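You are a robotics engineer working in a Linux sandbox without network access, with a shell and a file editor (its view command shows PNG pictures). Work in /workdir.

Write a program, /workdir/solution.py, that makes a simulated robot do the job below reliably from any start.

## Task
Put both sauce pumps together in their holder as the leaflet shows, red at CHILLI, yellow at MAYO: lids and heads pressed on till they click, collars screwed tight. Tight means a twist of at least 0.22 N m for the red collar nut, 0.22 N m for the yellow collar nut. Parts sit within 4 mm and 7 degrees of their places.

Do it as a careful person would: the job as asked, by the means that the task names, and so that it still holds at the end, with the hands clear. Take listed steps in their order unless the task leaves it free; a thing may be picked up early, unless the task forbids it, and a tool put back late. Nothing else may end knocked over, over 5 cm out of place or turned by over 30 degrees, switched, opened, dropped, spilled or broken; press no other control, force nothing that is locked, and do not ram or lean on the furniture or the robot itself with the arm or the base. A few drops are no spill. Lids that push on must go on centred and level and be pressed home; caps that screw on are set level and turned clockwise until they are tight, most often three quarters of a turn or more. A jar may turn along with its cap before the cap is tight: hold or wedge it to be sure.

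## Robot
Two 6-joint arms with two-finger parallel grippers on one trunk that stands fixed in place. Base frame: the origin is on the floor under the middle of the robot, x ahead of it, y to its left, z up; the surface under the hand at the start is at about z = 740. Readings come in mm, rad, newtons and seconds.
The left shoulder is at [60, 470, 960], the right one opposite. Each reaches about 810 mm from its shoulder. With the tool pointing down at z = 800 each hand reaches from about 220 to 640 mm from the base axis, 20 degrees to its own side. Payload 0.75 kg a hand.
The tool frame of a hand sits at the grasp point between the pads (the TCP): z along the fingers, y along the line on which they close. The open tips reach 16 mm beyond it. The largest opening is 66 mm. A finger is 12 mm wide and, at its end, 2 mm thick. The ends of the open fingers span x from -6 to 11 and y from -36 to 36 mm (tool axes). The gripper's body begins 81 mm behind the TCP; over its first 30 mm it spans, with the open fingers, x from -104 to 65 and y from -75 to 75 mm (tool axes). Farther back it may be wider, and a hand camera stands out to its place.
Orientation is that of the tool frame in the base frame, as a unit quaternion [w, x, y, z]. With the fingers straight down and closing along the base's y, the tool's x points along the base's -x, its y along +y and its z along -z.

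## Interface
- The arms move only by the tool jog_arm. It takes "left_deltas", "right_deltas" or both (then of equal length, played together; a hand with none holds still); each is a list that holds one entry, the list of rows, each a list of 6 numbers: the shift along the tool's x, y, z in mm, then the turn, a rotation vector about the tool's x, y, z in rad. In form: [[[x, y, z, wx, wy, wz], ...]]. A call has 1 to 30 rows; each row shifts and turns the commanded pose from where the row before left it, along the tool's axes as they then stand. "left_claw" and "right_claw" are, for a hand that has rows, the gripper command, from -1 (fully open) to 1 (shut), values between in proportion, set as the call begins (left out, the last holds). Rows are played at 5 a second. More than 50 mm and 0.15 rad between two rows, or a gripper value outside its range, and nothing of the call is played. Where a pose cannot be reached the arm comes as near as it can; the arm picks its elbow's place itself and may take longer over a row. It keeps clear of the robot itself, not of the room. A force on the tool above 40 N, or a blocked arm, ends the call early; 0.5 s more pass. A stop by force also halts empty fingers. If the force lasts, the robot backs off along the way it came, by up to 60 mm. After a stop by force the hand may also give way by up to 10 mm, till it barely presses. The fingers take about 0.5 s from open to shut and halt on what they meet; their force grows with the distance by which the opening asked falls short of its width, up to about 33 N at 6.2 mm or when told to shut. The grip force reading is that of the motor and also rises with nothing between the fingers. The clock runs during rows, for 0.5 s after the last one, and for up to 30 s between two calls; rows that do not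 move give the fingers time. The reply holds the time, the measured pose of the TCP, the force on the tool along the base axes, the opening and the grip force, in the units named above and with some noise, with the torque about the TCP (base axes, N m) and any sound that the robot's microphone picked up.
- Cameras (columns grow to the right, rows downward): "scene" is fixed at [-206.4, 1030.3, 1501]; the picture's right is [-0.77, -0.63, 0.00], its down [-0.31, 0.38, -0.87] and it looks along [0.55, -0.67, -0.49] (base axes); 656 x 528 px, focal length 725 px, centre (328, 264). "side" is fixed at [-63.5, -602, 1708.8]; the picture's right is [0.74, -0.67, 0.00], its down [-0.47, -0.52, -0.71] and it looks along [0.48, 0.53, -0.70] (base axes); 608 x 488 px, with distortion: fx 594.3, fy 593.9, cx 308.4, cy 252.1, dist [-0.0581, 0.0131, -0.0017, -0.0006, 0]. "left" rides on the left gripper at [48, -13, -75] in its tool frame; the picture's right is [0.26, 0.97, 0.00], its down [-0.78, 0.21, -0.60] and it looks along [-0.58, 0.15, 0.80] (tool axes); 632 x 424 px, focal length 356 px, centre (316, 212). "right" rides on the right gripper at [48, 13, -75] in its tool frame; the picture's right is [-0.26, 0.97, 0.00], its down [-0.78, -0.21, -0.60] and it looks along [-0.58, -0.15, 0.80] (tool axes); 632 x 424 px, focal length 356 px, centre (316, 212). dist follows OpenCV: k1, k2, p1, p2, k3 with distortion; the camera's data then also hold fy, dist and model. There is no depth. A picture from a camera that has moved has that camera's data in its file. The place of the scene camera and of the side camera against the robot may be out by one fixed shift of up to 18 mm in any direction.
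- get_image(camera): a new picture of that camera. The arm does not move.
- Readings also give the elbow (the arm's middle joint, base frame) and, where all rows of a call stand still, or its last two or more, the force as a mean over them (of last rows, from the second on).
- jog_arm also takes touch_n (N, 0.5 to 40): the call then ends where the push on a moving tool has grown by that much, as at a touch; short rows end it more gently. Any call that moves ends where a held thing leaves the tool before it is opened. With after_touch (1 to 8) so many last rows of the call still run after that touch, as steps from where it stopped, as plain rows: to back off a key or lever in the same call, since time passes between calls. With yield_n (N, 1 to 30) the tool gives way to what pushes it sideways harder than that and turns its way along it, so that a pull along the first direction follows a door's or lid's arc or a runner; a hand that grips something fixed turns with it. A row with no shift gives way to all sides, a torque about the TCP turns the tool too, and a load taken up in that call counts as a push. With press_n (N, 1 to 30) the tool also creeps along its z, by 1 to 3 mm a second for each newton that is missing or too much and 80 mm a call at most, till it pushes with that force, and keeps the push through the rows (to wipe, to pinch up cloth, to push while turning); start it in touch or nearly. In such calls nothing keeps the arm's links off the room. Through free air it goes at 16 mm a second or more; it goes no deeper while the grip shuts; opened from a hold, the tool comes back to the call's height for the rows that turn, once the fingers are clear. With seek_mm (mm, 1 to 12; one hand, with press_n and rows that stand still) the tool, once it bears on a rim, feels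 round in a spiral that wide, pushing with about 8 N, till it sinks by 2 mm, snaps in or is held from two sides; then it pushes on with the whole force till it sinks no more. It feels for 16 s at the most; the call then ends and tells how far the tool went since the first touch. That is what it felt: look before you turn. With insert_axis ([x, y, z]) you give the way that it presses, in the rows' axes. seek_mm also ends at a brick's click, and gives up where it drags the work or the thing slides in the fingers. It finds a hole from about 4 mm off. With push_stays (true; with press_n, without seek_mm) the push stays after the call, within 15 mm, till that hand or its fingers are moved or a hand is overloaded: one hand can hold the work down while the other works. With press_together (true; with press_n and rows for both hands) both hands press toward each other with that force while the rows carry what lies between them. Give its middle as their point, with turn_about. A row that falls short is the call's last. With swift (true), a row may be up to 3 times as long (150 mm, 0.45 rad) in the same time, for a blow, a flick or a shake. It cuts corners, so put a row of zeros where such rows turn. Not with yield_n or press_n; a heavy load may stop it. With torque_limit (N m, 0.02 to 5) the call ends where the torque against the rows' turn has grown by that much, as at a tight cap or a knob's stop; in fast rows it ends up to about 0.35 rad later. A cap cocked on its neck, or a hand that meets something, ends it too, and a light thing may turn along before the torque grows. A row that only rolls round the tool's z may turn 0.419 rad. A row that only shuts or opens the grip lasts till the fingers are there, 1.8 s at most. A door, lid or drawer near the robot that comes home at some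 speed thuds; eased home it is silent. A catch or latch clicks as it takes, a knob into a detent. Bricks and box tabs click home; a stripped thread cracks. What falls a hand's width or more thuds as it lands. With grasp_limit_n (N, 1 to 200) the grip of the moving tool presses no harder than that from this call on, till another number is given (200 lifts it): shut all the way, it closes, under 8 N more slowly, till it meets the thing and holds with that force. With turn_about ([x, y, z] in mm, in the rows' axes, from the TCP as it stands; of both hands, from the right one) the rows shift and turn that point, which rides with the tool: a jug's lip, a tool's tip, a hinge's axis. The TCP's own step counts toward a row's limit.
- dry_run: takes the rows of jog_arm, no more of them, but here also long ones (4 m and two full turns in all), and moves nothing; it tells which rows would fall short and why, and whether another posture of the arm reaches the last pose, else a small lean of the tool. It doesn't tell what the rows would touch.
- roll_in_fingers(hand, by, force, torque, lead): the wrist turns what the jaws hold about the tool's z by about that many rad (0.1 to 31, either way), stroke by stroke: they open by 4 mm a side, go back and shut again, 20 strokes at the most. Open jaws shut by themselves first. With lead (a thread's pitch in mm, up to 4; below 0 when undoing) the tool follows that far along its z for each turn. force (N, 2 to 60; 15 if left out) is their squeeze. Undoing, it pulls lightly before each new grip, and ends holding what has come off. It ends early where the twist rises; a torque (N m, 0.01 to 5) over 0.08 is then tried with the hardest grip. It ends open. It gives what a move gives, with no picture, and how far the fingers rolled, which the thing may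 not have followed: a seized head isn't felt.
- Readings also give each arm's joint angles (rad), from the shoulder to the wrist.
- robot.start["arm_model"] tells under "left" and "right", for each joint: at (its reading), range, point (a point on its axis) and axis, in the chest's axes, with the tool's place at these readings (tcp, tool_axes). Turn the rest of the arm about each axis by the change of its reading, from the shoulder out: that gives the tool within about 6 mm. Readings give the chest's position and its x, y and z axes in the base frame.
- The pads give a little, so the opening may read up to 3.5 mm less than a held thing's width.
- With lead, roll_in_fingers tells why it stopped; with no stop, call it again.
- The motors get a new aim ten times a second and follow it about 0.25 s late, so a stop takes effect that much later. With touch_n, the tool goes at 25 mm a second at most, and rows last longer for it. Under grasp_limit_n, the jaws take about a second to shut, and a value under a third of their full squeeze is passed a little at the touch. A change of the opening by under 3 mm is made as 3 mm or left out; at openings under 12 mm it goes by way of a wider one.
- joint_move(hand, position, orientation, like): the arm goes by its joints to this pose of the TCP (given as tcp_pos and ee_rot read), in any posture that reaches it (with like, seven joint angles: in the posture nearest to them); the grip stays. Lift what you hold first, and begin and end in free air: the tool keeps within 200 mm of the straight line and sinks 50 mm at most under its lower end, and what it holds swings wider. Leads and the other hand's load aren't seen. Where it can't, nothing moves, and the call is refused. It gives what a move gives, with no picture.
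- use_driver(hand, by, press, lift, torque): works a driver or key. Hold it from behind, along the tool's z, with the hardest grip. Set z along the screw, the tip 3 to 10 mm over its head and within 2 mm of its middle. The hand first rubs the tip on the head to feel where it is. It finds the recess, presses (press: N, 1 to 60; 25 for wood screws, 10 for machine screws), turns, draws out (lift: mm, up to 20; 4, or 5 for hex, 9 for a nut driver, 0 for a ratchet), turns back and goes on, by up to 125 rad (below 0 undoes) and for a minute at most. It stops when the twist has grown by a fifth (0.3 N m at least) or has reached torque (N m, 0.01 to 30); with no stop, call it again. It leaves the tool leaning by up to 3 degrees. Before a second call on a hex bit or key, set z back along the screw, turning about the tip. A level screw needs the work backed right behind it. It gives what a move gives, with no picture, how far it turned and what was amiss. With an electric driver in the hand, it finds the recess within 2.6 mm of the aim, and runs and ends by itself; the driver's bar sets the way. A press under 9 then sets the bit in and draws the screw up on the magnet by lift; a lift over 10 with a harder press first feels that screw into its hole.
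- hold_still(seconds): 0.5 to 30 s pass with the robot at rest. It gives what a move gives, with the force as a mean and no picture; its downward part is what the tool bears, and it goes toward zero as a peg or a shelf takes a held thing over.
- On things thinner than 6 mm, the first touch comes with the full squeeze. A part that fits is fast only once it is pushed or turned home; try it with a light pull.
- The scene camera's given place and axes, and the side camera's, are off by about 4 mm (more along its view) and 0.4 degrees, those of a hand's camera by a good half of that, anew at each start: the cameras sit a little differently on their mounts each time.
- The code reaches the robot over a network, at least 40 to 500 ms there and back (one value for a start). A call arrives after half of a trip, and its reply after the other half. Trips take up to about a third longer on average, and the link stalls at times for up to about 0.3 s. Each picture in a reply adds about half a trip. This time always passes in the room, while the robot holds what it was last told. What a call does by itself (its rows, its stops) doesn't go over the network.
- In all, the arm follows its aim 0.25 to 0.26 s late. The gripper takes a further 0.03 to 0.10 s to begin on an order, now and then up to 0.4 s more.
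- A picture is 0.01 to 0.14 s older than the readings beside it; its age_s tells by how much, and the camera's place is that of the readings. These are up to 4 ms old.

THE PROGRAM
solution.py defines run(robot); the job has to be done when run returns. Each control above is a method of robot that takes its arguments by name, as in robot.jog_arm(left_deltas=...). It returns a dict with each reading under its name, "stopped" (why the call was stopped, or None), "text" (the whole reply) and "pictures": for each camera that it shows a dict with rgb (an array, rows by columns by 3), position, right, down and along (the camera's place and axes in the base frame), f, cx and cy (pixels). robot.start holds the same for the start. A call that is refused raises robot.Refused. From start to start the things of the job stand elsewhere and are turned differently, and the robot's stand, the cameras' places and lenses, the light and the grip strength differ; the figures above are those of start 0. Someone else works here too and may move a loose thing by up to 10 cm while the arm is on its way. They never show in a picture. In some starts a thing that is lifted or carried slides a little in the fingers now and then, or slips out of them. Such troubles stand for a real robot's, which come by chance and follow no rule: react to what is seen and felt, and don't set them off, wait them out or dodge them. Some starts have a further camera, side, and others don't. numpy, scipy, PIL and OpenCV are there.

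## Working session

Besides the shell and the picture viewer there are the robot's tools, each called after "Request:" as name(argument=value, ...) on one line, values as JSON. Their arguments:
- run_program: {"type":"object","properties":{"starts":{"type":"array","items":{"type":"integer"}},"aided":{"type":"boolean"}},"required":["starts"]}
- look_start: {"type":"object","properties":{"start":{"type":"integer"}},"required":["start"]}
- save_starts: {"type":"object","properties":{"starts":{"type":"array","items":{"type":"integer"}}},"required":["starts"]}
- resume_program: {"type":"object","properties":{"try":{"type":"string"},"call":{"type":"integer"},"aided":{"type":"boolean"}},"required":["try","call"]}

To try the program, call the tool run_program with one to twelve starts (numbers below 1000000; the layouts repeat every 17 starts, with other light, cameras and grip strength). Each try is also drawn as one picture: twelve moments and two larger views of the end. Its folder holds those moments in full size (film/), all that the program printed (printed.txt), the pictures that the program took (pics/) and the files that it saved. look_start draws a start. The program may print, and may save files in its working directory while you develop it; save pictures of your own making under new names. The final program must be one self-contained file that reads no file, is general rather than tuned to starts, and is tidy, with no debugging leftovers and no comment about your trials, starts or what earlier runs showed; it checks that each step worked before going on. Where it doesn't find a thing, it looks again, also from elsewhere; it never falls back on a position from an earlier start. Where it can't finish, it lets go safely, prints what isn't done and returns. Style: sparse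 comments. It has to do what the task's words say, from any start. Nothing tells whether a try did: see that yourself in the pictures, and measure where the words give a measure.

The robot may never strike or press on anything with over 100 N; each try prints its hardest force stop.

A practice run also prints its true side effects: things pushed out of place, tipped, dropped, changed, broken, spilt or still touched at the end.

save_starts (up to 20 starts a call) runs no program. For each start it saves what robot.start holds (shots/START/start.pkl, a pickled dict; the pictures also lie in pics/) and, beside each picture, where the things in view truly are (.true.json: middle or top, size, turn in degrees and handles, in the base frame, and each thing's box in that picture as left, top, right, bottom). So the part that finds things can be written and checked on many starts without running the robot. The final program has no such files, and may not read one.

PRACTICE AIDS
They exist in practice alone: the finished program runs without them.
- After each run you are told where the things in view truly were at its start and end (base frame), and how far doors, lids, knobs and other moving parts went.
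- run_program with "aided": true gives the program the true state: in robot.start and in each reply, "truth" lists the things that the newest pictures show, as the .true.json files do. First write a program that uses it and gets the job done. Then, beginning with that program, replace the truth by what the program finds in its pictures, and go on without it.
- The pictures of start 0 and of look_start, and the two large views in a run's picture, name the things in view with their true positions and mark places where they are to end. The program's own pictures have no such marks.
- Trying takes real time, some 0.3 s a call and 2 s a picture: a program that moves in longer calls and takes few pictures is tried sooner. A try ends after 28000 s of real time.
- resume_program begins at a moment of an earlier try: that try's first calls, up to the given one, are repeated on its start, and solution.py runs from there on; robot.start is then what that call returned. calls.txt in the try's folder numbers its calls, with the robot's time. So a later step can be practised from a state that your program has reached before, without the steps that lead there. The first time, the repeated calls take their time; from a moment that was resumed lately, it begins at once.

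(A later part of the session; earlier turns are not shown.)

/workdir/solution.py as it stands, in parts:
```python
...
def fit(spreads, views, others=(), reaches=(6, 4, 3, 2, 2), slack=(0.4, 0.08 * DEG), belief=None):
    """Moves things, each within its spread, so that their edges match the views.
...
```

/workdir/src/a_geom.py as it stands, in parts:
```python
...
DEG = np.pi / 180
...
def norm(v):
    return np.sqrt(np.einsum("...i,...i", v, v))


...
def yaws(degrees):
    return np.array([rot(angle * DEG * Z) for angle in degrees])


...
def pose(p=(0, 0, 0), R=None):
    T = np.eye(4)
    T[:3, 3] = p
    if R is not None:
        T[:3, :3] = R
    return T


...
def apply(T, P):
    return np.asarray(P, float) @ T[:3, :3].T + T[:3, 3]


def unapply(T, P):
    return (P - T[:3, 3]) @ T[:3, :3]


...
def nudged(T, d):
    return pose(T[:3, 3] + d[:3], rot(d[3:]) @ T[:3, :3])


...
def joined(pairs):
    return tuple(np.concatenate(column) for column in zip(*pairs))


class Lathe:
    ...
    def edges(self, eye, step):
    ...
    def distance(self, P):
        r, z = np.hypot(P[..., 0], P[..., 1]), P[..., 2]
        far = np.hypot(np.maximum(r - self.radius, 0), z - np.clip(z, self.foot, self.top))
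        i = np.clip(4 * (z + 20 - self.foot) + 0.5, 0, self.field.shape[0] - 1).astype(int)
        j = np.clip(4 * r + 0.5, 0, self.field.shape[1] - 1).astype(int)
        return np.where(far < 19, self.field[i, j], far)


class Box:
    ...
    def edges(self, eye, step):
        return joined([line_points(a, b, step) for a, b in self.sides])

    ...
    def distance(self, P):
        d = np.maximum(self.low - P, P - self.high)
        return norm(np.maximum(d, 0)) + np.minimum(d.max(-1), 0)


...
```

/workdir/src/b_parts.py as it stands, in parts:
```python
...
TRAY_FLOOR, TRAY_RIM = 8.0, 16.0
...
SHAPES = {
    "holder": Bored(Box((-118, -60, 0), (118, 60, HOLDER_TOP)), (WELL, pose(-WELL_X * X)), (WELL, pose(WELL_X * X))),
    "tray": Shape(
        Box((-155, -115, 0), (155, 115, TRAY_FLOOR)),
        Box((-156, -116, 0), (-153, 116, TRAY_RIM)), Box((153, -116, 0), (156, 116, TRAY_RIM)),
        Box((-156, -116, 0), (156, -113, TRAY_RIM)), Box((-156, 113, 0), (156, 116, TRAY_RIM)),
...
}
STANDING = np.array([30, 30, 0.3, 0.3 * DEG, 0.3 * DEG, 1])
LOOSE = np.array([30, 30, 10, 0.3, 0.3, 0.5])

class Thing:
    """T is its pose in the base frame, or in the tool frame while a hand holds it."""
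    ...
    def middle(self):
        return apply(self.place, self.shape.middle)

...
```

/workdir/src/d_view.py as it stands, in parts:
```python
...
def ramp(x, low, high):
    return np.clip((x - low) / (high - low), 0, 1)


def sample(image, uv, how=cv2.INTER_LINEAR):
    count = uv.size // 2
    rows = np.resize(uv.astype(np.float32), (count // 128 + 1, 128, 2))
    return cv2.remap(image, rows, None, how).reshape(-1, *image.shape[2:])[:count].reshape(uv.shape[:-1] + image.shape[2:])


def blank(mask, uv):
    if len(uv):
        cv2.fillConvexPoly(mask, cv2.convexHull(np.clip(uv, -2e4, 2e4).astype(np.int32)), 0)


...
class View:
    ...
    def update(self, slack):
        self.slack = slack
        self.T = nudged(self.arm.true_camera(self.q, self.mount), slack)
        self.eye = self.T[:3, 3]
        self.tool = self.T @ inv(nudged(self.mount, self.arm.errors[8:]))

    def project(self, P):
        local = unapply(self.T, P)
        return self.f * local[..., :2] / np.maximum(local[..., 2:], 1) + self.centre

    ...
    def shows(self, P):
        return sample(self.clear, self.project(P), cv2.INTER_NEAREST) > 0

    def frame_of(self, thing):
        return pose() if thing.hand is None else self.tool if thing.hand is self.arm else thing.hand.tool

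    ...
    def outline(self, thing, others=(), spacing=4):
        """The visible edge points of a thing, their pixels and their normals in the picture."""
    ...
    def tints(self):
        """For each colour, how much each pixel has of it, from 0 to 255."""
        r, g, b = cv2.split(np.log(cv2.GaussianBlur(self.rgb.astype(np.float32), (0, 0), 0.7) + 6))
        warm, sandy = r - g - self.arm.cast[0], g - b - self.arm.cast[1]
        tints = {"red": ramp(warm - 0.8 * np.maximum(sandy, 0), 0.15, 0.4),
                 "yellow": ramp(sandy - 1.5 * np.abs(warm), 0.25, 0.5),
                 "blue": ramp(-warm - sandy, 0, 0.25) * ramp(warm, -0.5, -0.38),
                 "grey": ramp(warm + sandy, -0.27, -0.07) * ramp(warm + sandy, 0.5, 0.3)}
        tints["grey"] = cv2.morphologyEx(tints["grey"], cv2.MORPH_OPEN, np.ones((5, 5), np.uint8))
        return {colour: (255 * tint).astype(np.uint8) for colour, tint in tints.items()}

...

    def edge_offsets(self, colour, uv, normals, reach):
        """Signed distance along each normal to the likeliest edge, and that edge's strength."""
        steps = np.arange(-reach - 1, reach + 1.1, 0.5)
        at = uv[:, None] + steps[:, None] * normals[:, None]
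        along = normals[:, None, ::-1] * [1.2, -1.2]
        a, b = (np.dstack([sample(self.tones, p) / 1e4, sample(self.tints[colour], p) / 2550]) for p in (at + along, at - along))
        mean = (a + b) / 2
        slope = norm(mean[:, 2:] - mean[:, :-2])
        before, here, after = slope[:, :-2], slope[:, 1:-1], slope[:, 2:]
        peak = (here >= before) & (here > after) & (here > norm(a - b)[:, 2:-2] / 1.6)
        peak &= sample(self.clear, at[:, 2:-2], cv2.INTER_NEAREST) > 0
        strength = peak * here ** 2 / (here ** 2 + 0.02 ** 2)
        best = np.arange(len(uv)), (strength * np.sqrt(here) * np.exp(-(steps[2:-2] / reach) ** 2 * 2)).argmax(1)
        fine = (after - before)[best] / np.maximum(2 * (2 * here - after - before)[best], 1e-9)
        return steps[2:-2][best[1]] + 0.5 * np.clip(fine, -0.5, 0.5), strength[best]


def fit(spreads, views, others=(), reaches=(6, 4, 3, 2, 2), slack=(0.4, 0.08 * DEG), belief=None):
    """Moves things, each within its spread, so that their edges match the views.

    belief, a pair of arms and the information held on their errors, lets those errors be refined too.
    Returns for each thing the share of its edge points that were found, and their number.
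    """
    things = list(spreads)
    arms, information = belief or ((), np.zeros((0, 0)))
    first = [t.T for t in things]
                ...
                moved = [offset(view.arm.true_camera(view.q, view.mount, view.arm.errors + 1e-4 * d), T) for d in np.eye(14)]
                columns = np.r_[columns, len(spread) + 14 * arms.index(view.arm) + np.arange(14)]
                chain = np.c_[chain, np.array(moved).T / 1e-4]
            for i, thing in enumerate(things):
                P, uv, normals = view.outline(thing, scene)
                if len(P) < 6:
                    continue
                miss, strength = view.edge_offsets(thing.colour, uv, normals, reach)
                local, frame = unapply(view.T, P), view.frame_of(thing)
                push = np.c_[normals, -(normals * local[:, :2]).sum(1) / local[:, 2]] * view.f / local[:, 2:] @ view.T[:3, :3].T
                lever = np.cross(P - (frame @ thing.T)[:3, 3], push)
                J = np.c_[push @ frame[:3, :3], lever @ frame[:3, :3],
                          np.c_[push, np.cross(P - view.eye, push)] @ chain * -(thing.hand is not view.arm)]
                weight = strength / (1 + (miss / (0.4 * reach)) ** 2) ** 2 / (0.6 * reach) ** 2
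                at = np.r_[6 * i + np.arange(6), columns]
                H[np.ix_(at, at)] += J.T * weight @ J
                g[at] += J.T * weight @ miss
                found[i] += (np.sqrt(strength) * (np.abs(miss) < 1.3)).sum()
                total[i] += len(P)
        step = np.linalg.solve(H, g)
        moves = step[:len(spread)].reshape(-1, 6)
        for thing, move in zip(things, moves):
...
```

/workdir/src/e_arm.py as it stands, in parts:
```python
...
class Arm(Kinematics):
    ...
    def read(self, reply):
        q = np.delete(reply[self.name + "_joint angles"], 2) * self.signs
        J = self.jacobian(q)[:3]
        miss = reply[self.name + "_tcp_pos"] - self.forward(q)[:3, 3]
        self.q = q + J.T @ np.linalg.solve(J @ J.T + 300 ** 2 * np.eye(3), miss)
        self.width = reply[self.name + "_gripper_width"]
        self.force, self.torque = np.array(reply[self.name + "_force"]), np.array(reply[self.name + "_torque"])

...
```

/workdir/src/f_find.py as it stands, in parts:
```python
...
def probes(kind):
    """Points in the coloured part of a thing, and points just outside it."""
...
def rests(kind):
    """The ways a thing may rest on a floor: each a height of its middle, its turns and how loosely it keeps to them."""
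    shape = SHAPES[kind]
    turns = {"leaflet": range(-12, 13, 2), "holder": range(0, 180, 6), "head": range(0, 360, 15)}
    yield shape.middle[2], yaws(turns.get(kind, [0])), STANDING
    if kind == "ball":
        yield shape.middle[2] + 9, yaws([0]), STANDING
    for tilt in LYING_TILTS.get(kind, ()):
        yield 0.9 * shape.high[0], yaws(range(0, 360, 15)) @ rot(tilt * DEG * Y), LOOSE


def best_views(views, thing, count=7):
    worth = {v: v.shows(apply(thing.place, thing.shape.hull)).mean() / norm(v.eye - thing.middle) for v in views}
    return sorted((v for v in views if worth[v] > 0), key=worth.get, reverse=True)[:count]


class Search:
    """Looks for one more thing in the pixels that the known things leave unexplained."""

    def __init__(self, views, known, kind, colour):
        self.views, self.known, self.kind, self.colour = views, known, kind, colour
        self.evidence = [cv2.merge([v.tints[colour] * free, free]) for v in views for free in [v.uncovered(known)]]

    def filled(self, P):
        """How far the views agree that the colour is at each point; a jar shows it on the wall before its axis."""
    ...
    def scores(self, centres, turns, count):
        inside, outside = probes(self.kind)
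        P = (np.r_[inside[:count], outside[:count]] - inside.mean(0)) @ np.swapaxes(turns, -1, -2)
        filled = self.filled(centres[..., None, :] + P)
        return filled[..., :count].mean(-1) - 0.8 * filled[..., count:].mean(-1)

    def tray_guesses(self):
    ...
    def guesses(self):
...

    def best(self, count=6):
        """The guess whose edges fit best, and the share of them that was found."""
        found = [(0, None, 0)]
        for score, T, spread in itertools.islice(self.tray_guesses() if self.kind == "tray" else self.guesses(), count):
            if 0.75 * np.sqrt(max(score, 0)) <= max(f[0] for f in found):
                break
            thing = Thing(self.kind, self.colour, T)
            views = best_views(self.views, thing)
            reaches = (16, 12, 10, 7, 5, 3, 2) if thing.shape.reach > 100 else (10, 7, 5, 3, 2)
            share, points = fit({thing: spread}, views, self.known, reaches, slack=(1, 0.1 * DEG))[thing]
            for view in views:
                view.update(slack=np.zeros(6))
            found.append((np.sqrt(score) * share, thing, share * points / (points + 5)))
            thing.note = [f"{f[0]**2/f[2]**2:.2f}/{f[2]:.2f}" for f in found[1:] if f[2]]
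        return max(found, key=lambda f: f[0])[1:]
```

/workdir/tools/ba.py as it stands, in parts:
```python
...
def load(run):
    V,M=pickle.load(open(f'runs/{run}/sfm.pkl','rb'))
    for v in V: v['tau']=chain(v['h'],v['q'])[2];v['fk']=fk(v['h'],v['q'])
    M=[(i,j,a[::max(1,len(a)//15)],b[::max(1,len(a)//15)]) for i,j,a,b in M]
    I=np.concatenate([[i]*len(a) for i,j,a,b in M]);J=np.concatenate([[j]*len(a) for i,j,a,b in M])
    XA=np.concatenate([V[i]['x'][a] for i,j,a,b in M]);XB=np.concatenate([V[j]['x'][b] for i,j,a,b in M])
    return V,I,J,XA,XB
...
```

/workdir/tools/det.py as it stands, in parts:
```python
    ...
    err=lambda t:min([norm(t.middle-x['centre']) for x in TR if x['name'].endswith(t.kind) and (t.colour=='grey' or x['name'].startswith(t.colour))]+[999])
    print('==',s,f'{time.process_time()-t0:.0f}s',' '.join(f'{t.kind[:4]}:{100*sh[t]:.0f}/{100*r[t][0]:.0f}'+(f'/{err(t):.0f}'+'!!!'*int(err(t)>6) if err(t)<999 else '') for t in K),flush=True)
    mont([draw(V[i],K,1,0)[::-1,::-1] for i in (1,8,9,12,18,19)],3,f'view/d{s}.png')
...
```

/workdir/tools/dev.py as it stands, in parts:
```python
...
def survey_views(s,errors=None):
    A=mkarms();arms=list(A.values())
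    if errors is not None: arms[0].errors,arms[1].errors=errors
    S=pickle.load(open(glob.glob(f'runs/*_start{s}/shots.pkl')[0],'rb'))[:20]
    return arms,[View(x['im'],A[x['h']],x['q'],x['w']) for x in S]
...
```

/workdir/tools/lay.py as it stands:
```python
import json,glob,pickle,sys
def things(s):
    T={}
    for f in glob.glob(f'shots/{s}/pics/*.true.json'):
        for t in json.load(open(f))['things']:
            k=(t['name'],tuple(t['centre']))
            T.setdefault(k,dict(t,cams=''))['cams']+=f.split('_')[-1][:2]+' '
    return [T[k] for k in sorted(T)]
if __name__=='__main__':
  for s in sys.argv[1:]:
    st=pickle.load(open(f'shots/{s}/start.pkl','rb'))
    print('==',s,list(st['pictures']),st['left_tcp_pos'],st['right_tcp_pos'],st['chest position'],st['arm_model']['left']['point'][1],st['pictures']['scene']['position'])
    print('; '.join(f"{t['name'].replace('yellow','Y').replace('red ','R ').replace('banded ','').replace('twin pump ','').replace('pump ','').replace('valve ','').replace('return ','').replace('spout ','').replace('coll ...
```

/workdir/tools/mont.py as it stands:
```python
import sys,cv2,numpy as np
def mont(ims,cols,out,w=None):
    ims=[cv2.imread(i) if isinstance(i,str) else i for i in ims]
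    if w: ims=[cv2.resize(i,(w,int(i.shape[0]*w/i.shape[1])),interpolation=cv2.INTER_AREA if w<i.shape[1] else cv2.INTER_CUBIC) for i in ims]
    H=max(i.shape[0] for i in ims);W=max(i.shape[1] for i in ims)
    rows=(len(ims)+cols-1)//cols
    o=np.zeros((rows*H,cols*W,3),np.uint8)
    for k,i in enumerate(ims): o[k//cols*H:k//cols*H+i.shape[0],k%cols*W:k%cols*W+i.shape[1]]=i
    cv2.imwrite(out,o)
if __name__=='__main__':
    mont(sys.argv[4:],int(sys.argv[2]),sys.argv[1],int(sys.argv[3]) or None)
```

View /workdir/view/a.png

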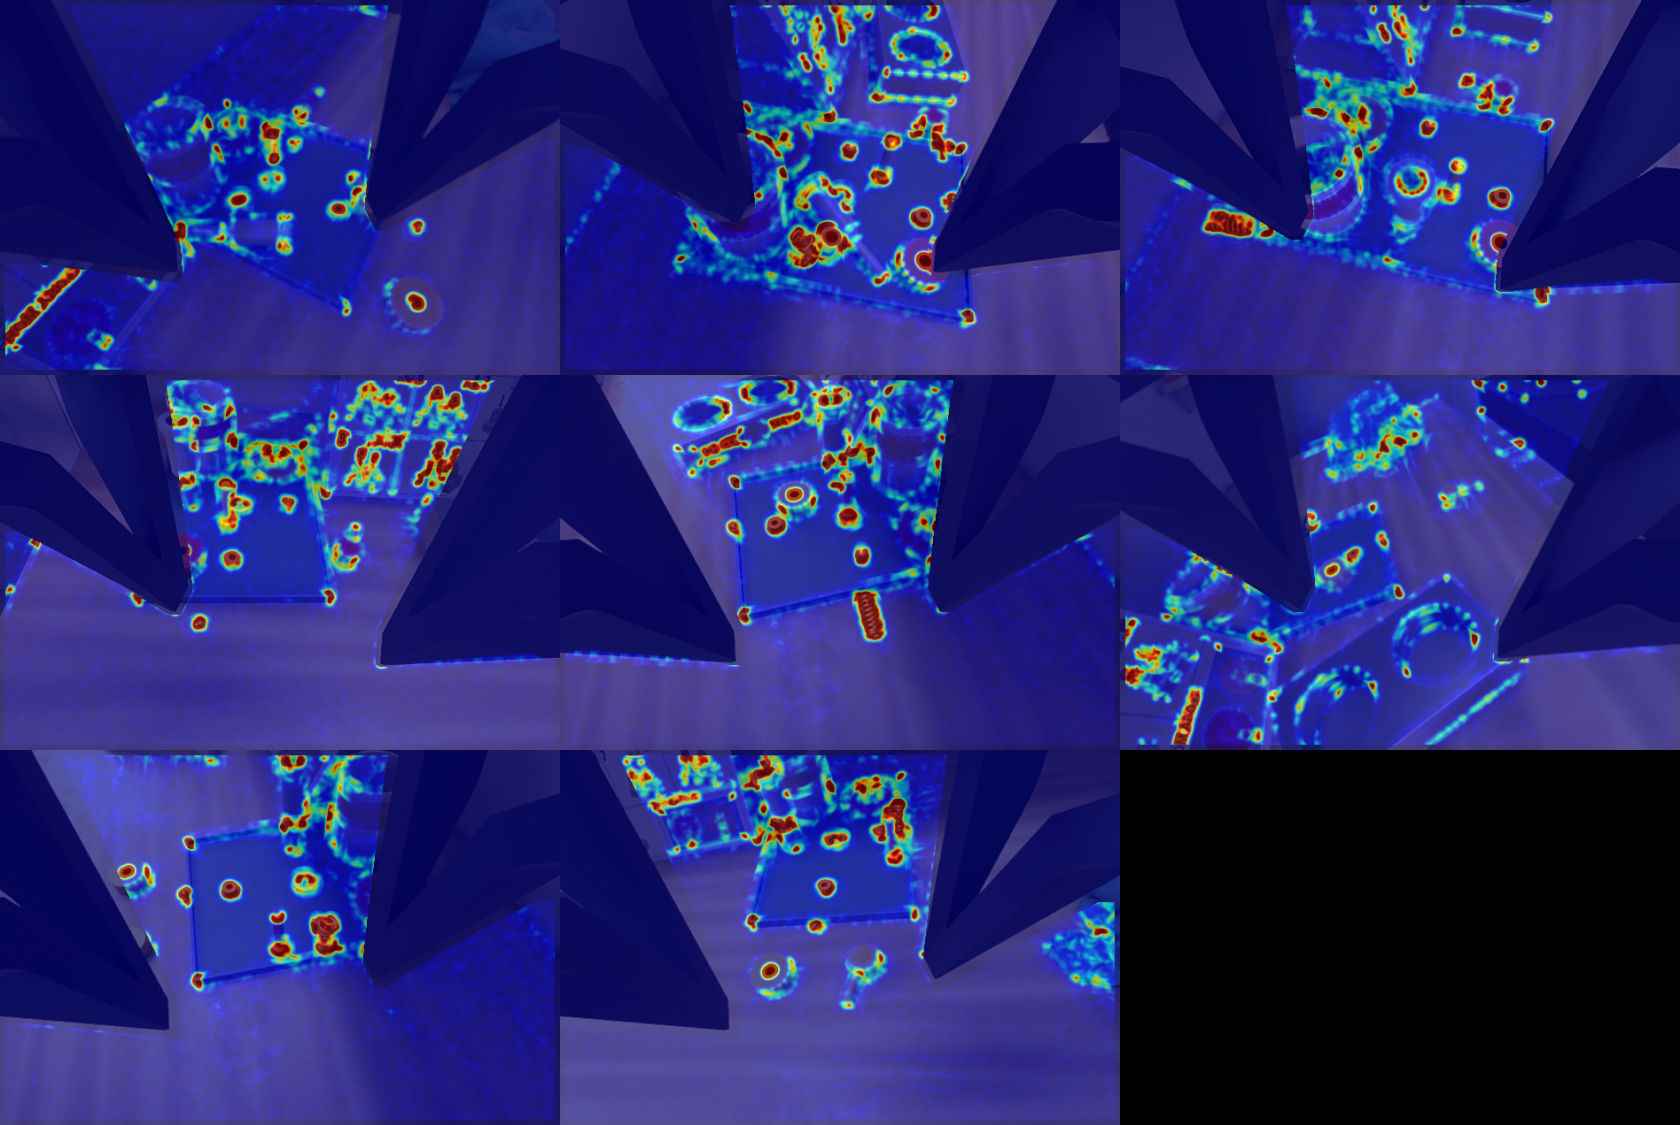

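```bash
cd /workdir && python3 - <<'P'
s=open('src/d_view.py').read()
s=s.replace('''        return {colour: (255''','''        dy, dx = np.gradient(np.log(blurred(self.rgb.mean(2), 1) + 25))
        xx, xy, yy = (blurred(product, 2.2) for product in (dx * dx, dx * dy, dy * dy))
        tints["glitter"] = ramp(np.sqrt(np.abs((xx + yy) / 2 - np.hypot((xx - yy) / 2, xy))), 0.016, 0.036)
        return {colour: (255''')
s=s.replace("cv2.GaussianBlur(self.rgb.astype(np.float32), (0, 0), 0.7)","blurred(self.rgb, 0.7)")
s=s.replace('''def blank(mask, uv):''','''def blurred(image, sigma):
    return cv2.GaussianBlur(image.astype(np.float32), (0, 0), sigma)


def blank(mask, uv):''')
open('src/d_view.py','w').write(s)
s=open('src/f_find.py').read()
s=s.replace('''        self.evidence = [cv2.merge([v.tints[colour] * free''','''        cue = "glitter" if kind in ("ball", "spring") else colour
        self.evidence = [cv2.merge([v.tints[cue] * free''')
s=s.replace('''    yield shape.middle[2], yaws(turns.get(kind, [0])), STANDING
    if kind == "ball":
        yield shape.middle[2] + 9, yaws([0]), STANDING
''','''    yield shape.middle[2], yaws(turns.get(kind, [0])), STANDING
    if kind == "ball":
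        yield shape.middle[2] + 8, yaws([0]), STANDING + 3 * np.r_[Z, 0 * Z]
''')
open('src/f_find.py','w').write(s)
P
python3 tools/det.py 102 103 104 105 106 107 108 109 110 > /tmp/a.txt & python3 tools/det.py 111 112 113 114 115 116 117 118 > /tmp/b.txt; wait; cat /tmp/a.txt /tmp/b.txt | sed 's/!!!/!/g'
```

```text
== 102 23s tray:65/76 tray:58/65 leaf:70/72 hold:79/74/5 jar:50/73/3 jar:62/69/6! lid:51/62/8! lid:64/71/4 nut:86/88/2 nut:80/80/6! head:52/55/5 head:74/74 plun:68/69/6 plun:73/81/3 barr:79/79/3 barr:71/81/7! spri:84/82/3 spri:74/74/7! ball:68/67/6! ball:52/57/3
== 103 22s tray:63/74 tray:62/78 leaf:74/80 hold:85/87/5 jar:76/83/6 jar:63/79/7! lid:68/71/7! lid:86/85/5 nut:91/94/4 nut:88/90/6! head:70/70/2 head:75/74 plun:81/82/6! plun:76/80/5 barr:74/71/7! barr:55/80/6! spri:77/79/7! spri:78/76/4 ball:59/57/4 ball:46/48/10!
== 104 23s tray:64/73 tray:70/74 leaf:65/71 hold:78/77/4 jar:57/74/4 jar:55/74/1 lid:59/60/2 lid:73/73/4 nut:86/86/5 nut:82/84/4 head:72/73/4 head:57/61 plun:77/80/3 plun:75/75/5 barr:74/82/6 barr:70/73/3 spri:78/74/4 spri:76/73/2 ball:74/80/5 ball:44/43/2
== 105 26s tray:64/71 tray:55/68 leaf:63/72 hold:72/76/3 jar:52/64/4 jar:59/69/3 lid:52/61/1 lid:59/68/3 nut:73/75/4 nut:77/81/3 head:53/66/2 head:51/66 plun:72/79/3 plun:61/70/3 barr:73/81/4 barr:73/76/3 spri:67/70/2 spri:57/60/3 ball:57/59/3 ball:37/47/4
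== 106 24s tray:54/61 tray:67/74 leaf:61/70 hold:77/74/2 jar:41/50/4 jar:51/62/6 lid:44/50/4 lid:75/75/4 nut:86/89/4 nut:74/74/3 head:51/70/2 head:62/66 plun:71/74/6! plun:75/77/3 barr:74/75/4 barr:59/57/4 spri:77/76/5 spri:75/75/5 ball:70/65/4 ball:49/57/5
== 107 23s tray:62/74 tray:54/74 leaf:59/74 hold:71/83/9! jar:50/71/8! jar:56/77/8! lid:65/70/8! lid:65/79/9! nut:84/89/10! nut:82/92/8! head:59/67/11! head:65/78 plun:76/86/8! plun:80/84/10! barr:86/88/8! barr:83/81/9! spri:64/73/9! spri:74/77/8! ball:50/50/10! ball:39/53/8!
== 108 21s tray:63/72 tray:63/66 leaf:58/68 hold:79/78/1 jar:48/52/3 jar:76/75/2 lid:70/71/2 lid:74/73/2 nut:87/86/1 nut:84/84/2 head:73/70/1 head:76/80 plun:80/83/1 plun:71/72/1 barr:76/76/2 barr:21/20/61! spri:79/83/1 spri:76/78/2 ball:61/66/1 ball:54/63/1
== 109 23s tray:42/60 tray:58/73 leaf:64/69 hold:72/81/3 jar:53/72/2 jar:46/58/3 lid:44/64/5 lid:75/81/3 nut:87/87/3 nut:42/76/3 head:70/73/3 head:53/68 plun:56/68/3 plun:75/80/3 barr:85/85/5 barr:78/81/3 spri:72/80/3 spri:58/61/3 ball:69/71/3 ball:47/37/354!
== 110 22s tray:60/68 tray:49/67 leaf:74/77 hold:78/80/6! jar:62/76/11! jar:71/76/9! lid:58/66/11! lid:72/72/10! nut:77/82/8! nut:75/82/5 head:76/81/7! head:80/83 plun:77/79/8! plun:76/77/9! barr:88/87/9! barr:57/83/7! spri:72/78/10! spri:69/74/9! ball:40/56/9! ball:36/46/5
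== 111 23s tray:65/72 tray:73/77 leaf:67/77 hold:87/83/9! jar:43/57/10! jar:64/77/11! lid:65/72/10! lid:70/80/9! nut:88/85/8! nut:82/85/8! head:64/66/7! head:79/78 plun:81/84/9! plun:72/74/7! barr:80/91/9! barr:85/84/7! spri:78/76/8! spri:74/73/10! ball:72/79/8! ball:52/54/8!
== 112 24s tray:65/73 tray:61/69 leaf:68/72 hold:83/80/3 jar:63/73/2 jar:48/72/1 lid:71/73/2 lid:67/71/2 nut:81/79/3 nut:84/89/3 head:67/70/3 head:70/73 plun:80/82/1 plun:70/72/3 barr:83/86/3 barr:53/59/3 spri:68/69/1 spri:61/64/2 ball:53/57/3 ball:50/46/3
== 113 24s tray:48/63 tray:62/77 leaf:67/76 hold:78/77/6! jar:46/70/4 jar:68/81/6! lid:65/75/7! lid:63/69/5 nut:76/78/4 nut:86/88/7! head:57/64/5 head:59/77 plun:79/86/7! plun:70/71/5 barr:83/84/7! barr:31/28/8! spri:73/74/8! spri:73/66/6 ball:66/67/8! ball:58/59/6
== 114 26s tray:52/63 tray:48/60 leaf:55/56 hold:70/71/2 jar:56/62/4 jar:60/68/1 lid:55/62/2 lid:58/66/3 nut:74/75/3 nut:73/76/1 head:71/68/3 head:43/47 plun:69/74/1 plun:58/64/3 barr:76/73/1 barr:64/64/3 spri:78/74/3 spri:69/73/2 ball:58/69/1 ball:46/49/4
== 115 26s tray:54/65 tray:59/65 leaf:40/47 hold:67/73/4 jar:51/68/6 jar:58/69/6 lid:59/63/5 lid:69/70/5 nut:71/73/6! nut:78/78/4 head:57/67/4 head:40/65 plun:75/77/5 plun:53/70/5 barr:76/75/6 barr:65/81/7! spri:71/73/5 spri:62/63/4 ball:38/56/6 ball:52/58/331!
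== 116 23s tray:65/70 tray:61/69 leaf:70/74 hold:83/80/4 jar:51/75/6 jar:61/73/5 lid:54/63/6 lid:78/82/5 nut:88/95/5 nut:82/82/4 head:67/71/4 head:51/52 plun:81/82/5 plun:71/76/4 barr:87/85/4 barr:74/86/5 spri:77/79/4 spri:80/80/6 ball:73/80/4 ball:40/48/1
== 117 22s tray:69/75 tray:71/81 leaf:61/70 hold:86/82/2 jar:53/68/5 jar:71/73/3 lid:70/68/3 lid:78/77/4 nut:89/90/4 nut:88/89/3 head:75/76/3 head:55/65 plun:78/81/3 plun:76/85/4 barr:81/83/4 barr:38/37/19! spri:81/83/3 spri:63/64/5 ball:70/74/3 ball:65/72/2
== 118 21s tray:62/74 tray:53/63 leaf:66/74 hold:78/76/0 jar:67/78/1 jar:49/55/2 lid:48/58/1 lid:72/75/0 nut:87/87/1 nut:73/73/1 head:76/72/1 head:71/76 plun:72/77/0 plun:74/75/0 barr:74/79/2 barr:81/81/1 spri:81/82/0 spri:78/79/0 ball:67/71/1 ball:59/59/1
```

```bash
cd /workdir && cat > tools/gauge.py <<'P'
import sys; sys.path.insert(0,'tools')
from dev import *
for s in range(102,119):
    _,_,K=pickle.load(open(f'runs/scene{s}.pkl','rb'));K=[Thing(*k) for k in K];A=[];B=[];bad=[]
    for x in lay_things(s%17):
        t=min((t for t in K if x['name'].endswith(t.kind)),key=lambda t:norm(t.middle-x['centre']))
        if norm(t.middle-x['centre'])<14: A.append(t.middle);B.append(x['centre'])
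        else: bad.append((x['name'],x['centre']))
    A,B=np.array(A),np.array(B);a,b=A-A.mean(0),B-B.mean(0);R=Rotation.align_vectors(a,b)[0]
    e=a-R.apply(b);print(s,(A-B).mean(0).round(1),R.as_rotvec()/DEG,'sd',e.std(0).round(1),'max',norm(e).max().round(1),'scale',round(np.sqrt((a*a).sum()/(b*b).sum()),4),bad or '')
P
python3 tools/gauge.py
```

```text
102 [-3.  -3.4  0.2] [ 0.   -0.1  -0.32] sd [0.8 0.8 0.3] max 2.2 scale 1.0023 
103 [2.7 4.2 0.1] [ 0.01 -0.    0.52] sd [1.  1.  0.5] max 3.4 scale 1.002 
104 [-3.3  1.1  0.1] [0.01 0.05 0.14] sd [0.7 1.1 0.3] max 2.2 scale 1.0029 
105 [-0.4  2.7 -0.1] [-0.01  0.05  0.1 ] sd [0.7 0.7 0.4] max 1.8 scale 1.0013 
106 [1.1 2.1 0.3] [ 0.07 -0.04  0.47] sd [0.9 1.3 0.7] max 3.0 scale 1.0024 
107 [-8.5  0.7 -0.2] [ 0.01 -0.07  0.1 ] sd [0.5 1.2 0.3] max 3.0 scale 1.0012 
108 [ 1.4 -0.5  0.1] [-0.02  0.05 -0.01] sd [0.6 0.6 0.4] max 2.0 scale 1.0017 [('pump barrel', [566.0, -255.0, 812.0])]
109 [-0.6 -3.  -0.6] [0.13 0.19 0.1 ] sd [0.5 0.6 0.9] max 2.5 scale 1.0012 [('valve ball', [446.0, -354.0, 755.0])]
110 [ 1.2 -6.8  0.1] [-0.03 -0.09 -0.82] sd [0.6 0.7 0.5] max 1.8 scale 1.0015 
111 [7.8 3.2 0.4] [ 0.04 -0.07  0.14] sd [1.  0.9 0.3] max 2.2 scale 1.0026 
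112 [-2.   0.2  0.2] [0.01 0.19 0.08] sd [0.5 1.3 0.5] max 2.8 scale 1.0032 
113 [-5.6 -2.2  0. ] [ 0.01  0.04 -0.18] sd [0.6 1.2 0.3] max 4.2 scale 1.0008 
114 [ 1.5 -0.1 -0.1] [ 0.01  0.15 -0.27] sd [0.4 1.  0.2] max 2.9 scale 1.0025 
115 [-0.8  4.  -0.3] [0.03 0.08 0.45] sd [0.6 0.5 0.5] max 1.5 scale 1.0006 [('valve ball', [400.0, -318.0, 747.0])]
116 [ 0.  -3.9  0.4] [ 0.07  0.08 -0.28] sd [0.8 0.7 0.4] max 3.7 scale 1.0 
117 [ 2.8  0.9 -0.3] [-0.03  0.29 -0.04] sd [0.7 1.5 0.6] max 2.4 scale 1.0044 [('pump barrel', [592.0, -167.0, 774.0])]
118 [-0.1  0.2  0.3] [-0.03  0.02 -0.02] sd [0.7 0.6 0.5] max 2.1 scale 1.0013 
```

```bash
cd /workdir
cat > tools/det1.py <<'P'
import sys; sys.path.insert(0,'tools')
from dev import *
out=[]
for arg in sys.argv[1:]:
    s,kind,x,y,z=arg.split(',');p=np.array([x,y,z],float)
    e,c,K=pickle.load(open(f'runs/scene{s}.pkl','rb'));K=[Thing(*k) for k in K];arms,V=survey_views(s,e);arms[0].cast,arms[1].cast=c
    i=max(i for i,t in enumerate(K) if t.kind==kind);S=Search(V,K[:i],kind,K[i].colour);print(arg)
    for sc,T,sp in itertools.islice(S.guesses(),6):
        t=Thing(kind,'grey',T);m,a=t.middle,t.axis;vs=best_views(V,t);r=fit({t:sp},vs,K[:i],(10,7,5,3,2),slack=(1,.1*DEG))[t]
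        for v in vs: v.update(np.zeros(6))
        print(f'  {sc:.2f}',m,a,'->',t.middle.round(),t.axis,np.round(r,2))
    vs=sorted([v for v in V if v.shows(p[None])[0]],key=lambda v:norm(v.eye-p))[:7];row=[]
    for v in vs:
        c=v.project(p);k=200/((SHAPES[kind].reach*2+40)*v.f/unapply(v.T,p)[2]);M=np.array([[-k,0,100+k*c[0]],[0,-k,100+k*c[1]]])
        ev=S.evidence[V.index(v)];o=v.rgb[...,::-1].copy();o[ev[...,1]==0,1]//=2
        row.append(cv2.warpAffine(o,M,(200,200),flags=cv2.INTER_CUBIC))
    out+=row+[row[0]*0]*(7-len(row))
mont(out,7,'view/a.png')
P
python3 tools/det1.py 108,barrel,566,-255,812 113,barrel,560,-305,812 117,barrel,592,-167,774 109,ball,446,-354,755 115,ball,400,-318,747
```

```text
108,barrel,566,-255,812
  0.44 [687.25 632.49 804.5 ] [0. 0. 1.] -> [688. 633. 805.] [-0.  0.  1.] [  0.18 215.  ]
  0.43 [ 614.64 -226.01  765.55] [-0.49 -0.85  0.17] -> [ 615. -225.  768.] [-0.5  -0.85  0.16] [  0.14 505.  ]
  0.42 [ 601.16 -272.17  765.55] [ 0.25  0.95 -0.17] -> [ 601. -271.  764.] [ 0.28  0.94 -0.18] [  0.21 513.  ]
  0.42 [ 606.64 -250.01  765.55] [-0.49 -0.85  0.17] -> [ 606. -252.  765.] [-0.46 -0.87  0.19] [  0.13 562.  ]
  0.41 [ 610.84 -223.84  765.55] [-0.26 -0.97  0.03] -> [ 613. -221.  762.] [-0.23 -0.97 -0.03] [  0.18 467.  ]
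  0.41 [703.25 632.49 804.5 ] [0. 0. 1.] -> [703. 631. 805.] [-0.  0.  1.] [  0.17 232.  ]
113,barrel,560,-305,812
  0.57 [559.25 384.49 812.5 ] [0. 0. 1.] -> [562. 384. 813.] [-0. -0.  1.] [  0.69 643.  ]
  0.46 [567.25 400.49 812.5 ] [0. 0. 1.] -> [566. 399. 812.] [ 0. -0.  1.] [  0.12 706.  ]
  0.40 [575.25 384.49 812.5 ] [0. 0. 1.] -> [572. 383. 813.] [0. 0. 1.] [  0.18 709.  ]
  0.38 [566.   588.22 757.55] [0.95 0.25 0.17] -> [565. 587. 758.] [0.94 0.23 0.25] [  0.15 454.  ]
  0.37 [653.13 584.49 757.55] [ 0.98  0.   -0.17] -> [652. 584. 758.] [ 0.98 -0.   -0.19] [  0.13 408.  ]
  0.37 [637.13 584.49 757.55] [ 0.98  0.   -0.17] -> [638. 585. 754.] [ 0.99  0.   -0.15] [  0.14 414.  ]
117,barrel,592,-167,774
  0.51 [ 590.21 -145.52  765.55] [ 0.49 -0.85  0.17] -> [ 589. -146.  768.] [ 0.47 -0.87  0.16] [  0.18 548.  ]
  0.49 [ 601.89 -184.41  765.55] [-0.26  0.97  0.03] -> [ 603. -181.  765.] [-0.27  0.96  0.04] [  0.38 534.  ]
  0.47 [ 594.22 -144.    765.55] [ 0.25 -0.95  0.17] -> [ 592. -146.  767.] [ 0.26 -0.95  0.18] [  0.21 550.  ]
  0.46 [ 601.78 -176.    765.55] [-0.25  0.95  0.17] -> [ 602. -176.  764.] [-0.28  0.95  0.12] [  0.31 520.  ]
  0.46 [ 589.99 -145.15  765.55] [ 0.49 -0.85 -0.17] -> [ 590. -146.  767.] [ 0.49 -0.85 -0.16] [  0.25 482.  ]
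  0.45 [ 601.89 -168.41  757.55] [-0.26  0.97  0.03] -> [ 601. -170.  761.] [-0.24  0.97 -0.03] [  0.43 512.  ]
109,ball,446,-354,755
  0.62 [ 445.98 -355.89  755.  ] [0. 0. 1.] -> [ 446. -355.  755.] [-0.  0.  1.] [ 0.46 79.  ]
  0.49 [717.98 240.11 755.  ] [0. 0. 1.] -> [716. 242. 755.] [-0.  0.  1.] [ 0.2 56. ]
  0.48 [417.98 228.11 755.  ] [0. 0. 1.] -> [420. 231. 755.] [0. 0. 1.] [ 0.38 62.  ]
  0.46 [ 501.98 -495.89  747.  ] [0. 0. 1.] -> [ 502. -497.  747.] [-0. -0.  1.] [ 0.33 17.  ]
  0.43 [709.98 460.11 755.  ] [0. 0. 1.] -> [706. 460. 755.] [-0. -0.  1.] [ 0.54 32.  ]
  0.41 [ 533.98 -495.89  747.  ] [0. 0. 1.] -> [ 533. -497.  747.] [-0. -0.  1.] [0.36 8.  ]
115,ball,400,-318,747
  0.55 [ 405.98 -311.89  747.  ] [0. 0. 1.] -> [ 405. -311.  747.] [-0.  0.  1.] [ 0.46 66.  ]
  0.40 [ 717.98 -427.89  755.  ] [0. 0. 1.] -> [ 714. -425.  755.] [-0.  0.  1.] [ 0.32 47.  ]
  0.37 [ 417.98 -207.89  755.  ] [0. 0. 1.] -> [ 419. -207.  755.] [0. 0. 1.] [ 0.14 75.  ]
  0.37 [ 725.98 -211.89  747.  ] [0. 0. 1.] -> [ 718. -211.  747.] [-0.  0.  1.] [ 0.5 13. ]
  0.36 [705.98 520.11 755.  ] [0. 0. 1.] -> [704. 521. 755.] [-0.  0.  1.] [ 0.47 22.  ]
  0.36 [ 633.98 -171.89  747.  ] [0. 0. 1.] -> [ 634. -172.  747.] [ 0. -0.  1.] [ 0.06 48.  ]
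```

View /workdir/view/a.png

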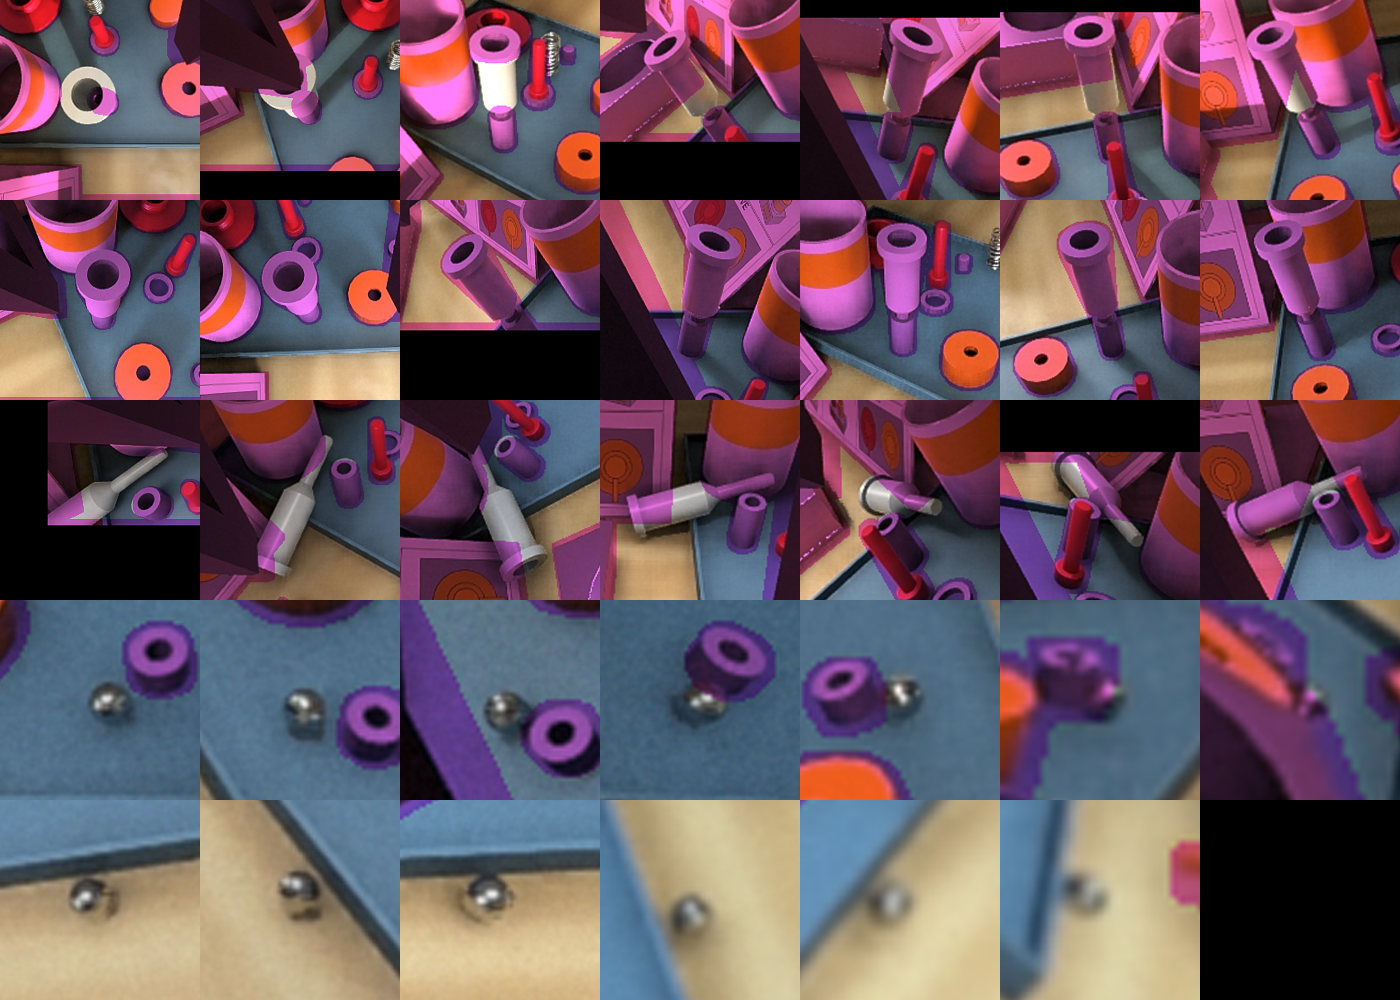

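```bash
cd /workdir && python3 - <<'P'
s=open('src/d_view.py').read()
a=s.index('    def edge_offsets(self');b=s.index('def fit(spreads')
s=s[:a]+'''    def edge_profiles(self, colour, uv, normals, reach):
        """Along each normal, at half-pixel steps: where an edge lies exactly, its contrast and its strength."""
        steps = np.arange(-reach - 1, reach + 1.1, 0.5)
        at = uv[:, None] + steps[:, None] * normals[:, None]
        along = normals[:, None, ::-1] * [1.2, -1.2]
        a, b = (np.dstack([sample(self.tones, p) / 1e4, sample(self.tints[colour], p) / 2550]) for p in (at + along, at - along))
        mean = (a + b) / 2
        slope = norm(mean[:, 2:] - mean[:, :-2])
        before, here, after = slope[:, :-2], slope[:, 1:-1], slope[:, 2:]
        peak = (here >= before) & (here > after) & (here > norm(a - b)[:, 2:-2] / 1.6)
        peak &= sample(self.clear, at[:, 2:-2], cv2.INTER_NEAREST) > 0
        fine = np.clip((after - before) / np.maximum(2 * (2 * here - after - before), 1e-9), -0.5, 0.5)
        return steps[2:-2] + 0.5 * fine, here, peak * here ** 2 / (here ** 2 + 0.02 ** 2)

    def edge_offsets(self, colour, uv, normals, reach):
        """Signed distance along each normal to the likeliest edge, and that edge's strength."""
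        where, contrast, strength = self.edge_profiles(colour, uv, normals, reach)
        best = np.arange(len(uv)), (strength * np.sqrt(contrast) * np.exp(-2 * (where / reach) ** 2)).argmax(1)
        return where[best], strength[best]

    def edge_motion(self, thing, P, normals):
        """How edge points move along their normals with the thing's pose, and with the camera's."""
        local, frame = unapply(self.T, P), self.frame_of(thing)
        push = np.c_[normals, -(normals * local[:, :2]).sum(1) / local[:, 2]] * self.f / local[:, 2:] @ self.T[:3, :3].T
        lever = np.cross(P - (frame @ thing.T)[:3, 3], push)
        return (np.c_[push @ frame[:3, :3], lever @ frame[:3, :3]],
                np.c_[push, np.cross(P - self.eye, push)] * -(thing.hand is not self.arm))


def align(thing, freedoms, views, others, reach=24):
    """Finds by trial the mix of the given pose changes that lays most of the outline on edges."""
    rows = []
    for view in views:
        P, uv, normals = view.outline(thing, others, 7)
        if len(P):
            strength = view.edge_profiles(thing.colour, uv, normals, reach)[2].astype(np.float32)
            rows.append((view.edge_motion(thing, P, normals)[0] @ freedoms.T, strength))
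    if rows:
        (J, strength), best, random = joined(rows), np.zeros(len(freedoms)), np.random.default_rng(0)
        for scale, width in ((1, 9), (0.4, 5), (0.15, 3)):
            near = np.pad(cv2.blur(cv2.dilate(strength, np.ones((1, width))), (width, 1)), ((0, 0), (1, 1)), "mean")
            trials = np.r_[[best], best + scale * random.uniform(-1, 1, (50 * len(best) ** 2, len(best)))]
            columns = np.clip(2 * (trials @ J.T + reach) + 1.5, 0, 4 * reach + 2).astype(int)
            best = trials[(near[np.arange(len(J)), columns].mean(1) - 0.02 * norm(trials)).argmax()]
        thing.T = nudged(thing.T, best @ freedoms)


'''+s[b:]
a=s.index('                local, frame = unapply(view.T, P), view.frame_of(thing)');b=s.index('                weight = strength /')
s=s[:a]+'''                by_thing, by_camera = view.edge_motion(thing, P, normals)
                J = np.c_[by_thing, by_camera @ chain]
'''+s[b:]
open('src/d_view.py','w').write(s)

s=open('src/b_parts.py').read()
s+='''
    def freedoms(self, spread, about=None):
        """Pose changes by the spread along each axis and round each axis through a point, the middle if none is given."""
        lever = self.T[:3, 3] - (apply(self.T, self.shape.middle) if about is None else about)
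        changes = np.diag(spread).astype(float)
        changes[3:, :3] = np.cross(changes[3:, 3:], lever)
        return changes[np.abs(spread) > [0.5] * 3 + [DEG] * 3]
'''
s=s.replace('''STANDING = np.array([30, 30, 0.3, 0.3 * DEG, 0.3 * DEG, 1])
LOOSE = np.array([30, 30, 10, 0.3, 0.3, 0.5])''','''SOCKET = np.array([0, 70, TRAY_FLOOR])
STANDING = np.array([10, 10, 0.3, 0.3 * DEG, 0.3 * DEG, 10 * DEG])
LOOSE = np.array([10, 10, 8, 10 * DEG, 10 * DEG, 10 * DEG])''')
open('src/b_parts.py','w').write(s)

s=open('src/f_find.py').read()
a=s.index('    def best(self')
s=s[:a]+'''    def best(self):
        """The guess whose edges fit best, and the share of them that was found."""
        found = [(0, None, 0)]
        guesses = self.tray_guesses() if self.kind == "tray" else itertools.islice(self.guesses(), 10)
        if self.kind == "barrel":
            guesses = [(0.7, t.T @ pose(SOCKET), STANDING) for t in self.known if t.kind == "tray"] + list(guesses)
        for score, T, spread in guesses:
            if 0.72 * score > max(f[0] for f in found):
                thing = Thing(self.kind, self.colour, T)
                share = match(thing, spread, best_views(self.views, thing), self.known)
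                if all(room(other, apply(thing.T, probes(self.kind)[0])).mean() > 2 for other in self.known):
                    found.append((score * share, thing, share))
        return max(found, key=lambda f: f[0])[1:]
'''
s=s.replace('''class Search:''','''def match(thing, spread, views, others):
    """Fits a roughly placed thing; returns how well it is borne out, from 0 to 1."""
    for scale in (1, 0.5):
        align(thing, scale * thing.freedoms(np.minimum(spread, [99] * 3 + [14 / thing.shape.reach] * 3)), views, others)
    share, points = fit({thing: spread}, views, others, (5, 3, 2), slack=(0.7, 0.1 * DEG))[thing]
    for view in views:
        view.update(np.zeros(6))
    return share * points / (points + 15)


def room(thing, P):
    return thing.shape.distance(unapply(thing.place, P))


class Search:''')
s=s.replace("- 0.8 * filled[..., count:].mean(-1)","- 0.95 * filled[..., count:].mean(-1)")
s=s.replace('''    yield shape.middle[2], yaws(turns.get(kind, [0])), STANDING
''','''    if kind != "barrel":
        yield shape.middle[2], yaws(turns.get(kind, [0])), STANDING
''')
open('src/f_find.py','w').write(s)
P
sed -i "s/+'!!!'\*int(err(t)>6)/+'!!!'*int(err(t)>13)/; s/{t.kind\[:4\]}:{100\*sh\[t\]:.0f}\/{100\*r\[t\]\[0\]:.0f}/{t.kind[:2]}{100*sh[t]:.0f}/; s/(f'\/{err(t):.0f}'+/(/" tools/det.py
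python3 tools/det.py 102 103 104 105 106 107 108 109 110 > /tmp/a.txt & python3 tools/det.py 111 112 113 114 115 116 117 118 > /tmp/b.txt; wait; cat /tmp/a.txt /tmp/b.txt; python3 tools/gauge.py | cut -d']' -f3-
```

```text
== 102 23s tr59 tr57 le67 ho79 ja65 ja65 li52 li71 nu84 nu77 he65 he71 pl66 pl73 ba73 ba80 sp80 sp71 ba53 ba54
== 103 22s tr61 tr59 le74 ho84 ja82 ja77 li72 li83 nu85 nu87 he68 he75 pl79 pl73 ba77 ba87 sp74 sp75 ba52 ba33
== 104 24s tr58 tr64 le63 ho76 ja72 ja68 li58 li73 nu83 nu79 he71 he55 pl72 pl73 ba69 ba82 sp76 sp70 ba61 ba41
== 105 28s tr58 tr52 le54 ho49 ja51 ja55 li56 li53 nu70 nu70 he46 he45 pl69 pl59 ba75 ba81 sp63 sp52 ba52 ba38
== 106 24s tr48 tr60 le60 ho78 ja56 ja57 li42 li64 nu82 nu69 he52 he56 pl64 pl72 ba72 ba78 sp76 sp68 ba58 ba42
== 107 24s tr61 tr53 le58 ho48 ja66 ja59 li61 li61 nu81 nu73 he57 he53 pl68 pl75 ba84 ba81 sp72 sp69 ba58 ba22
== 108 20s tr57 tr59 le57 ho77 ja73 ja74 li69 li73 nu83 nu82 he70 he75 pl77 pl69 ba71 ba76 sp80 sp71 ba53 ba58
== 109 23s tr39 tr55 le56 ho53 ja61 ja48 li43 li69 nu84 nu37 he64 he51 pl55 pl72 ba72 ba84 sp76 sp55 ba57 ba29!!!
== 110 20s tr60 tr52 le74 ho75 ja74 ja70 li64 li71 nu76 nu72 he76 he73 pl75 pl73 ba85 ba86 sp71 sp74 ba42 ba43
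== 111 23s tr60 tr63 le65 ho84 ja61 ja73 li58 li61 nu83 nu74 he60 he75 pl75 pl61 ba75 ba88 sp71 sp74 ba73 ba37
== 112 24s tr57 tr59 le67 ho82 ja71 ja72 li71 li67 nu78 nu59 he64 he60 pl77 pl68 ba84 ba84 sp72 sp60 ba48 ba39
== 113 22s tr47 tr59 le65 ho75 ja66 ja61 li72 li63 nu73 nu78 he58 he66 pl76 pl66 ba81 ba69 sp73 sp71 ba53 ba48
== 114 23s tr49 tr48 le59 ho66 ja54 ja58 li53 li60 nu73 nu69 he68 he64 pl67 pl52 ba74 ba62 sp71 sp64 ba50 ba20
== 115 26s tr51 tr55 le47 ho54 ja65 ja65 li58 li65 nu69 nu70 he55 he44 pl72 pl57 ba79 ba78 sp73 sp62 ba44 ba34
== 116 22s tr58 tr56 le70 ho80 ja58 ja71 li56 li77 nu70 nu78 he60 he69 pl76 pl64 ba84 ba85 sp76 sp78 ba67 ba39
== 117 22s tr63 tr68 le59 ho83 ja67 ja66 li68 li69 nu85 nu85 he70 he51 pl75 pl74 ba82 ba83 sp77 sp58 ba63 ba51
== 118 19s tr59 tr50 le65 ho76 ja73 ja67 li47 li74 nu85 nu70 he74 he69 pl69 pl72 ba78 ba80 sp79 sp74 ba64 ba52
 sd [0.6 0.6 0.3] max 1.4 scale 1.0018 
 sd [0.9 0.9 0.3] max 3.4 scale 1.0015 
 sd [0.6 1.  0.3] max 2.2 scale 1.0026 
 sd [0.6 1.8 0.3] max 6.6 scale 0.9992 
 sd [0.5 0.6 0.6] max 2.1 scale 1.0005 
 sd [0.8 0.9 0.3] max 2.8 scale 1.0013 
 sd [0.4 0.3 0.3] max 0.9 scale 1.0004 
 sd [0.5 1.1 1.3] max 3.6 scale 1.0014 [('valve ball', [446.0, -354.0, 755.0])]
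 sd [0.6 0.7 0.4] max 1.9 scale 1.0011 
 sd [0.8 0.8 0.4] max 3.4 scale 1.0011 
 sd [0.5 1.2 0.3] max 3.5 scale 1.0026 
 sd [0.5 0.7 0.3] max 1.5 scale 1.0017 
 sd [1.  0.6 0.2] max 4.0 scale 1.0008 
 sd [0.7 1.3 0.4] max 4.5 scale 0.9983 
 sd [0.7 1.  0.4] max 4.6 scale 0.9989 
 sd [0.7 1.3 0.5] max 2.2 scale 1.0038 
 sd [0.5 0.3 0.3] max 1.1 scale 1.0003 
```

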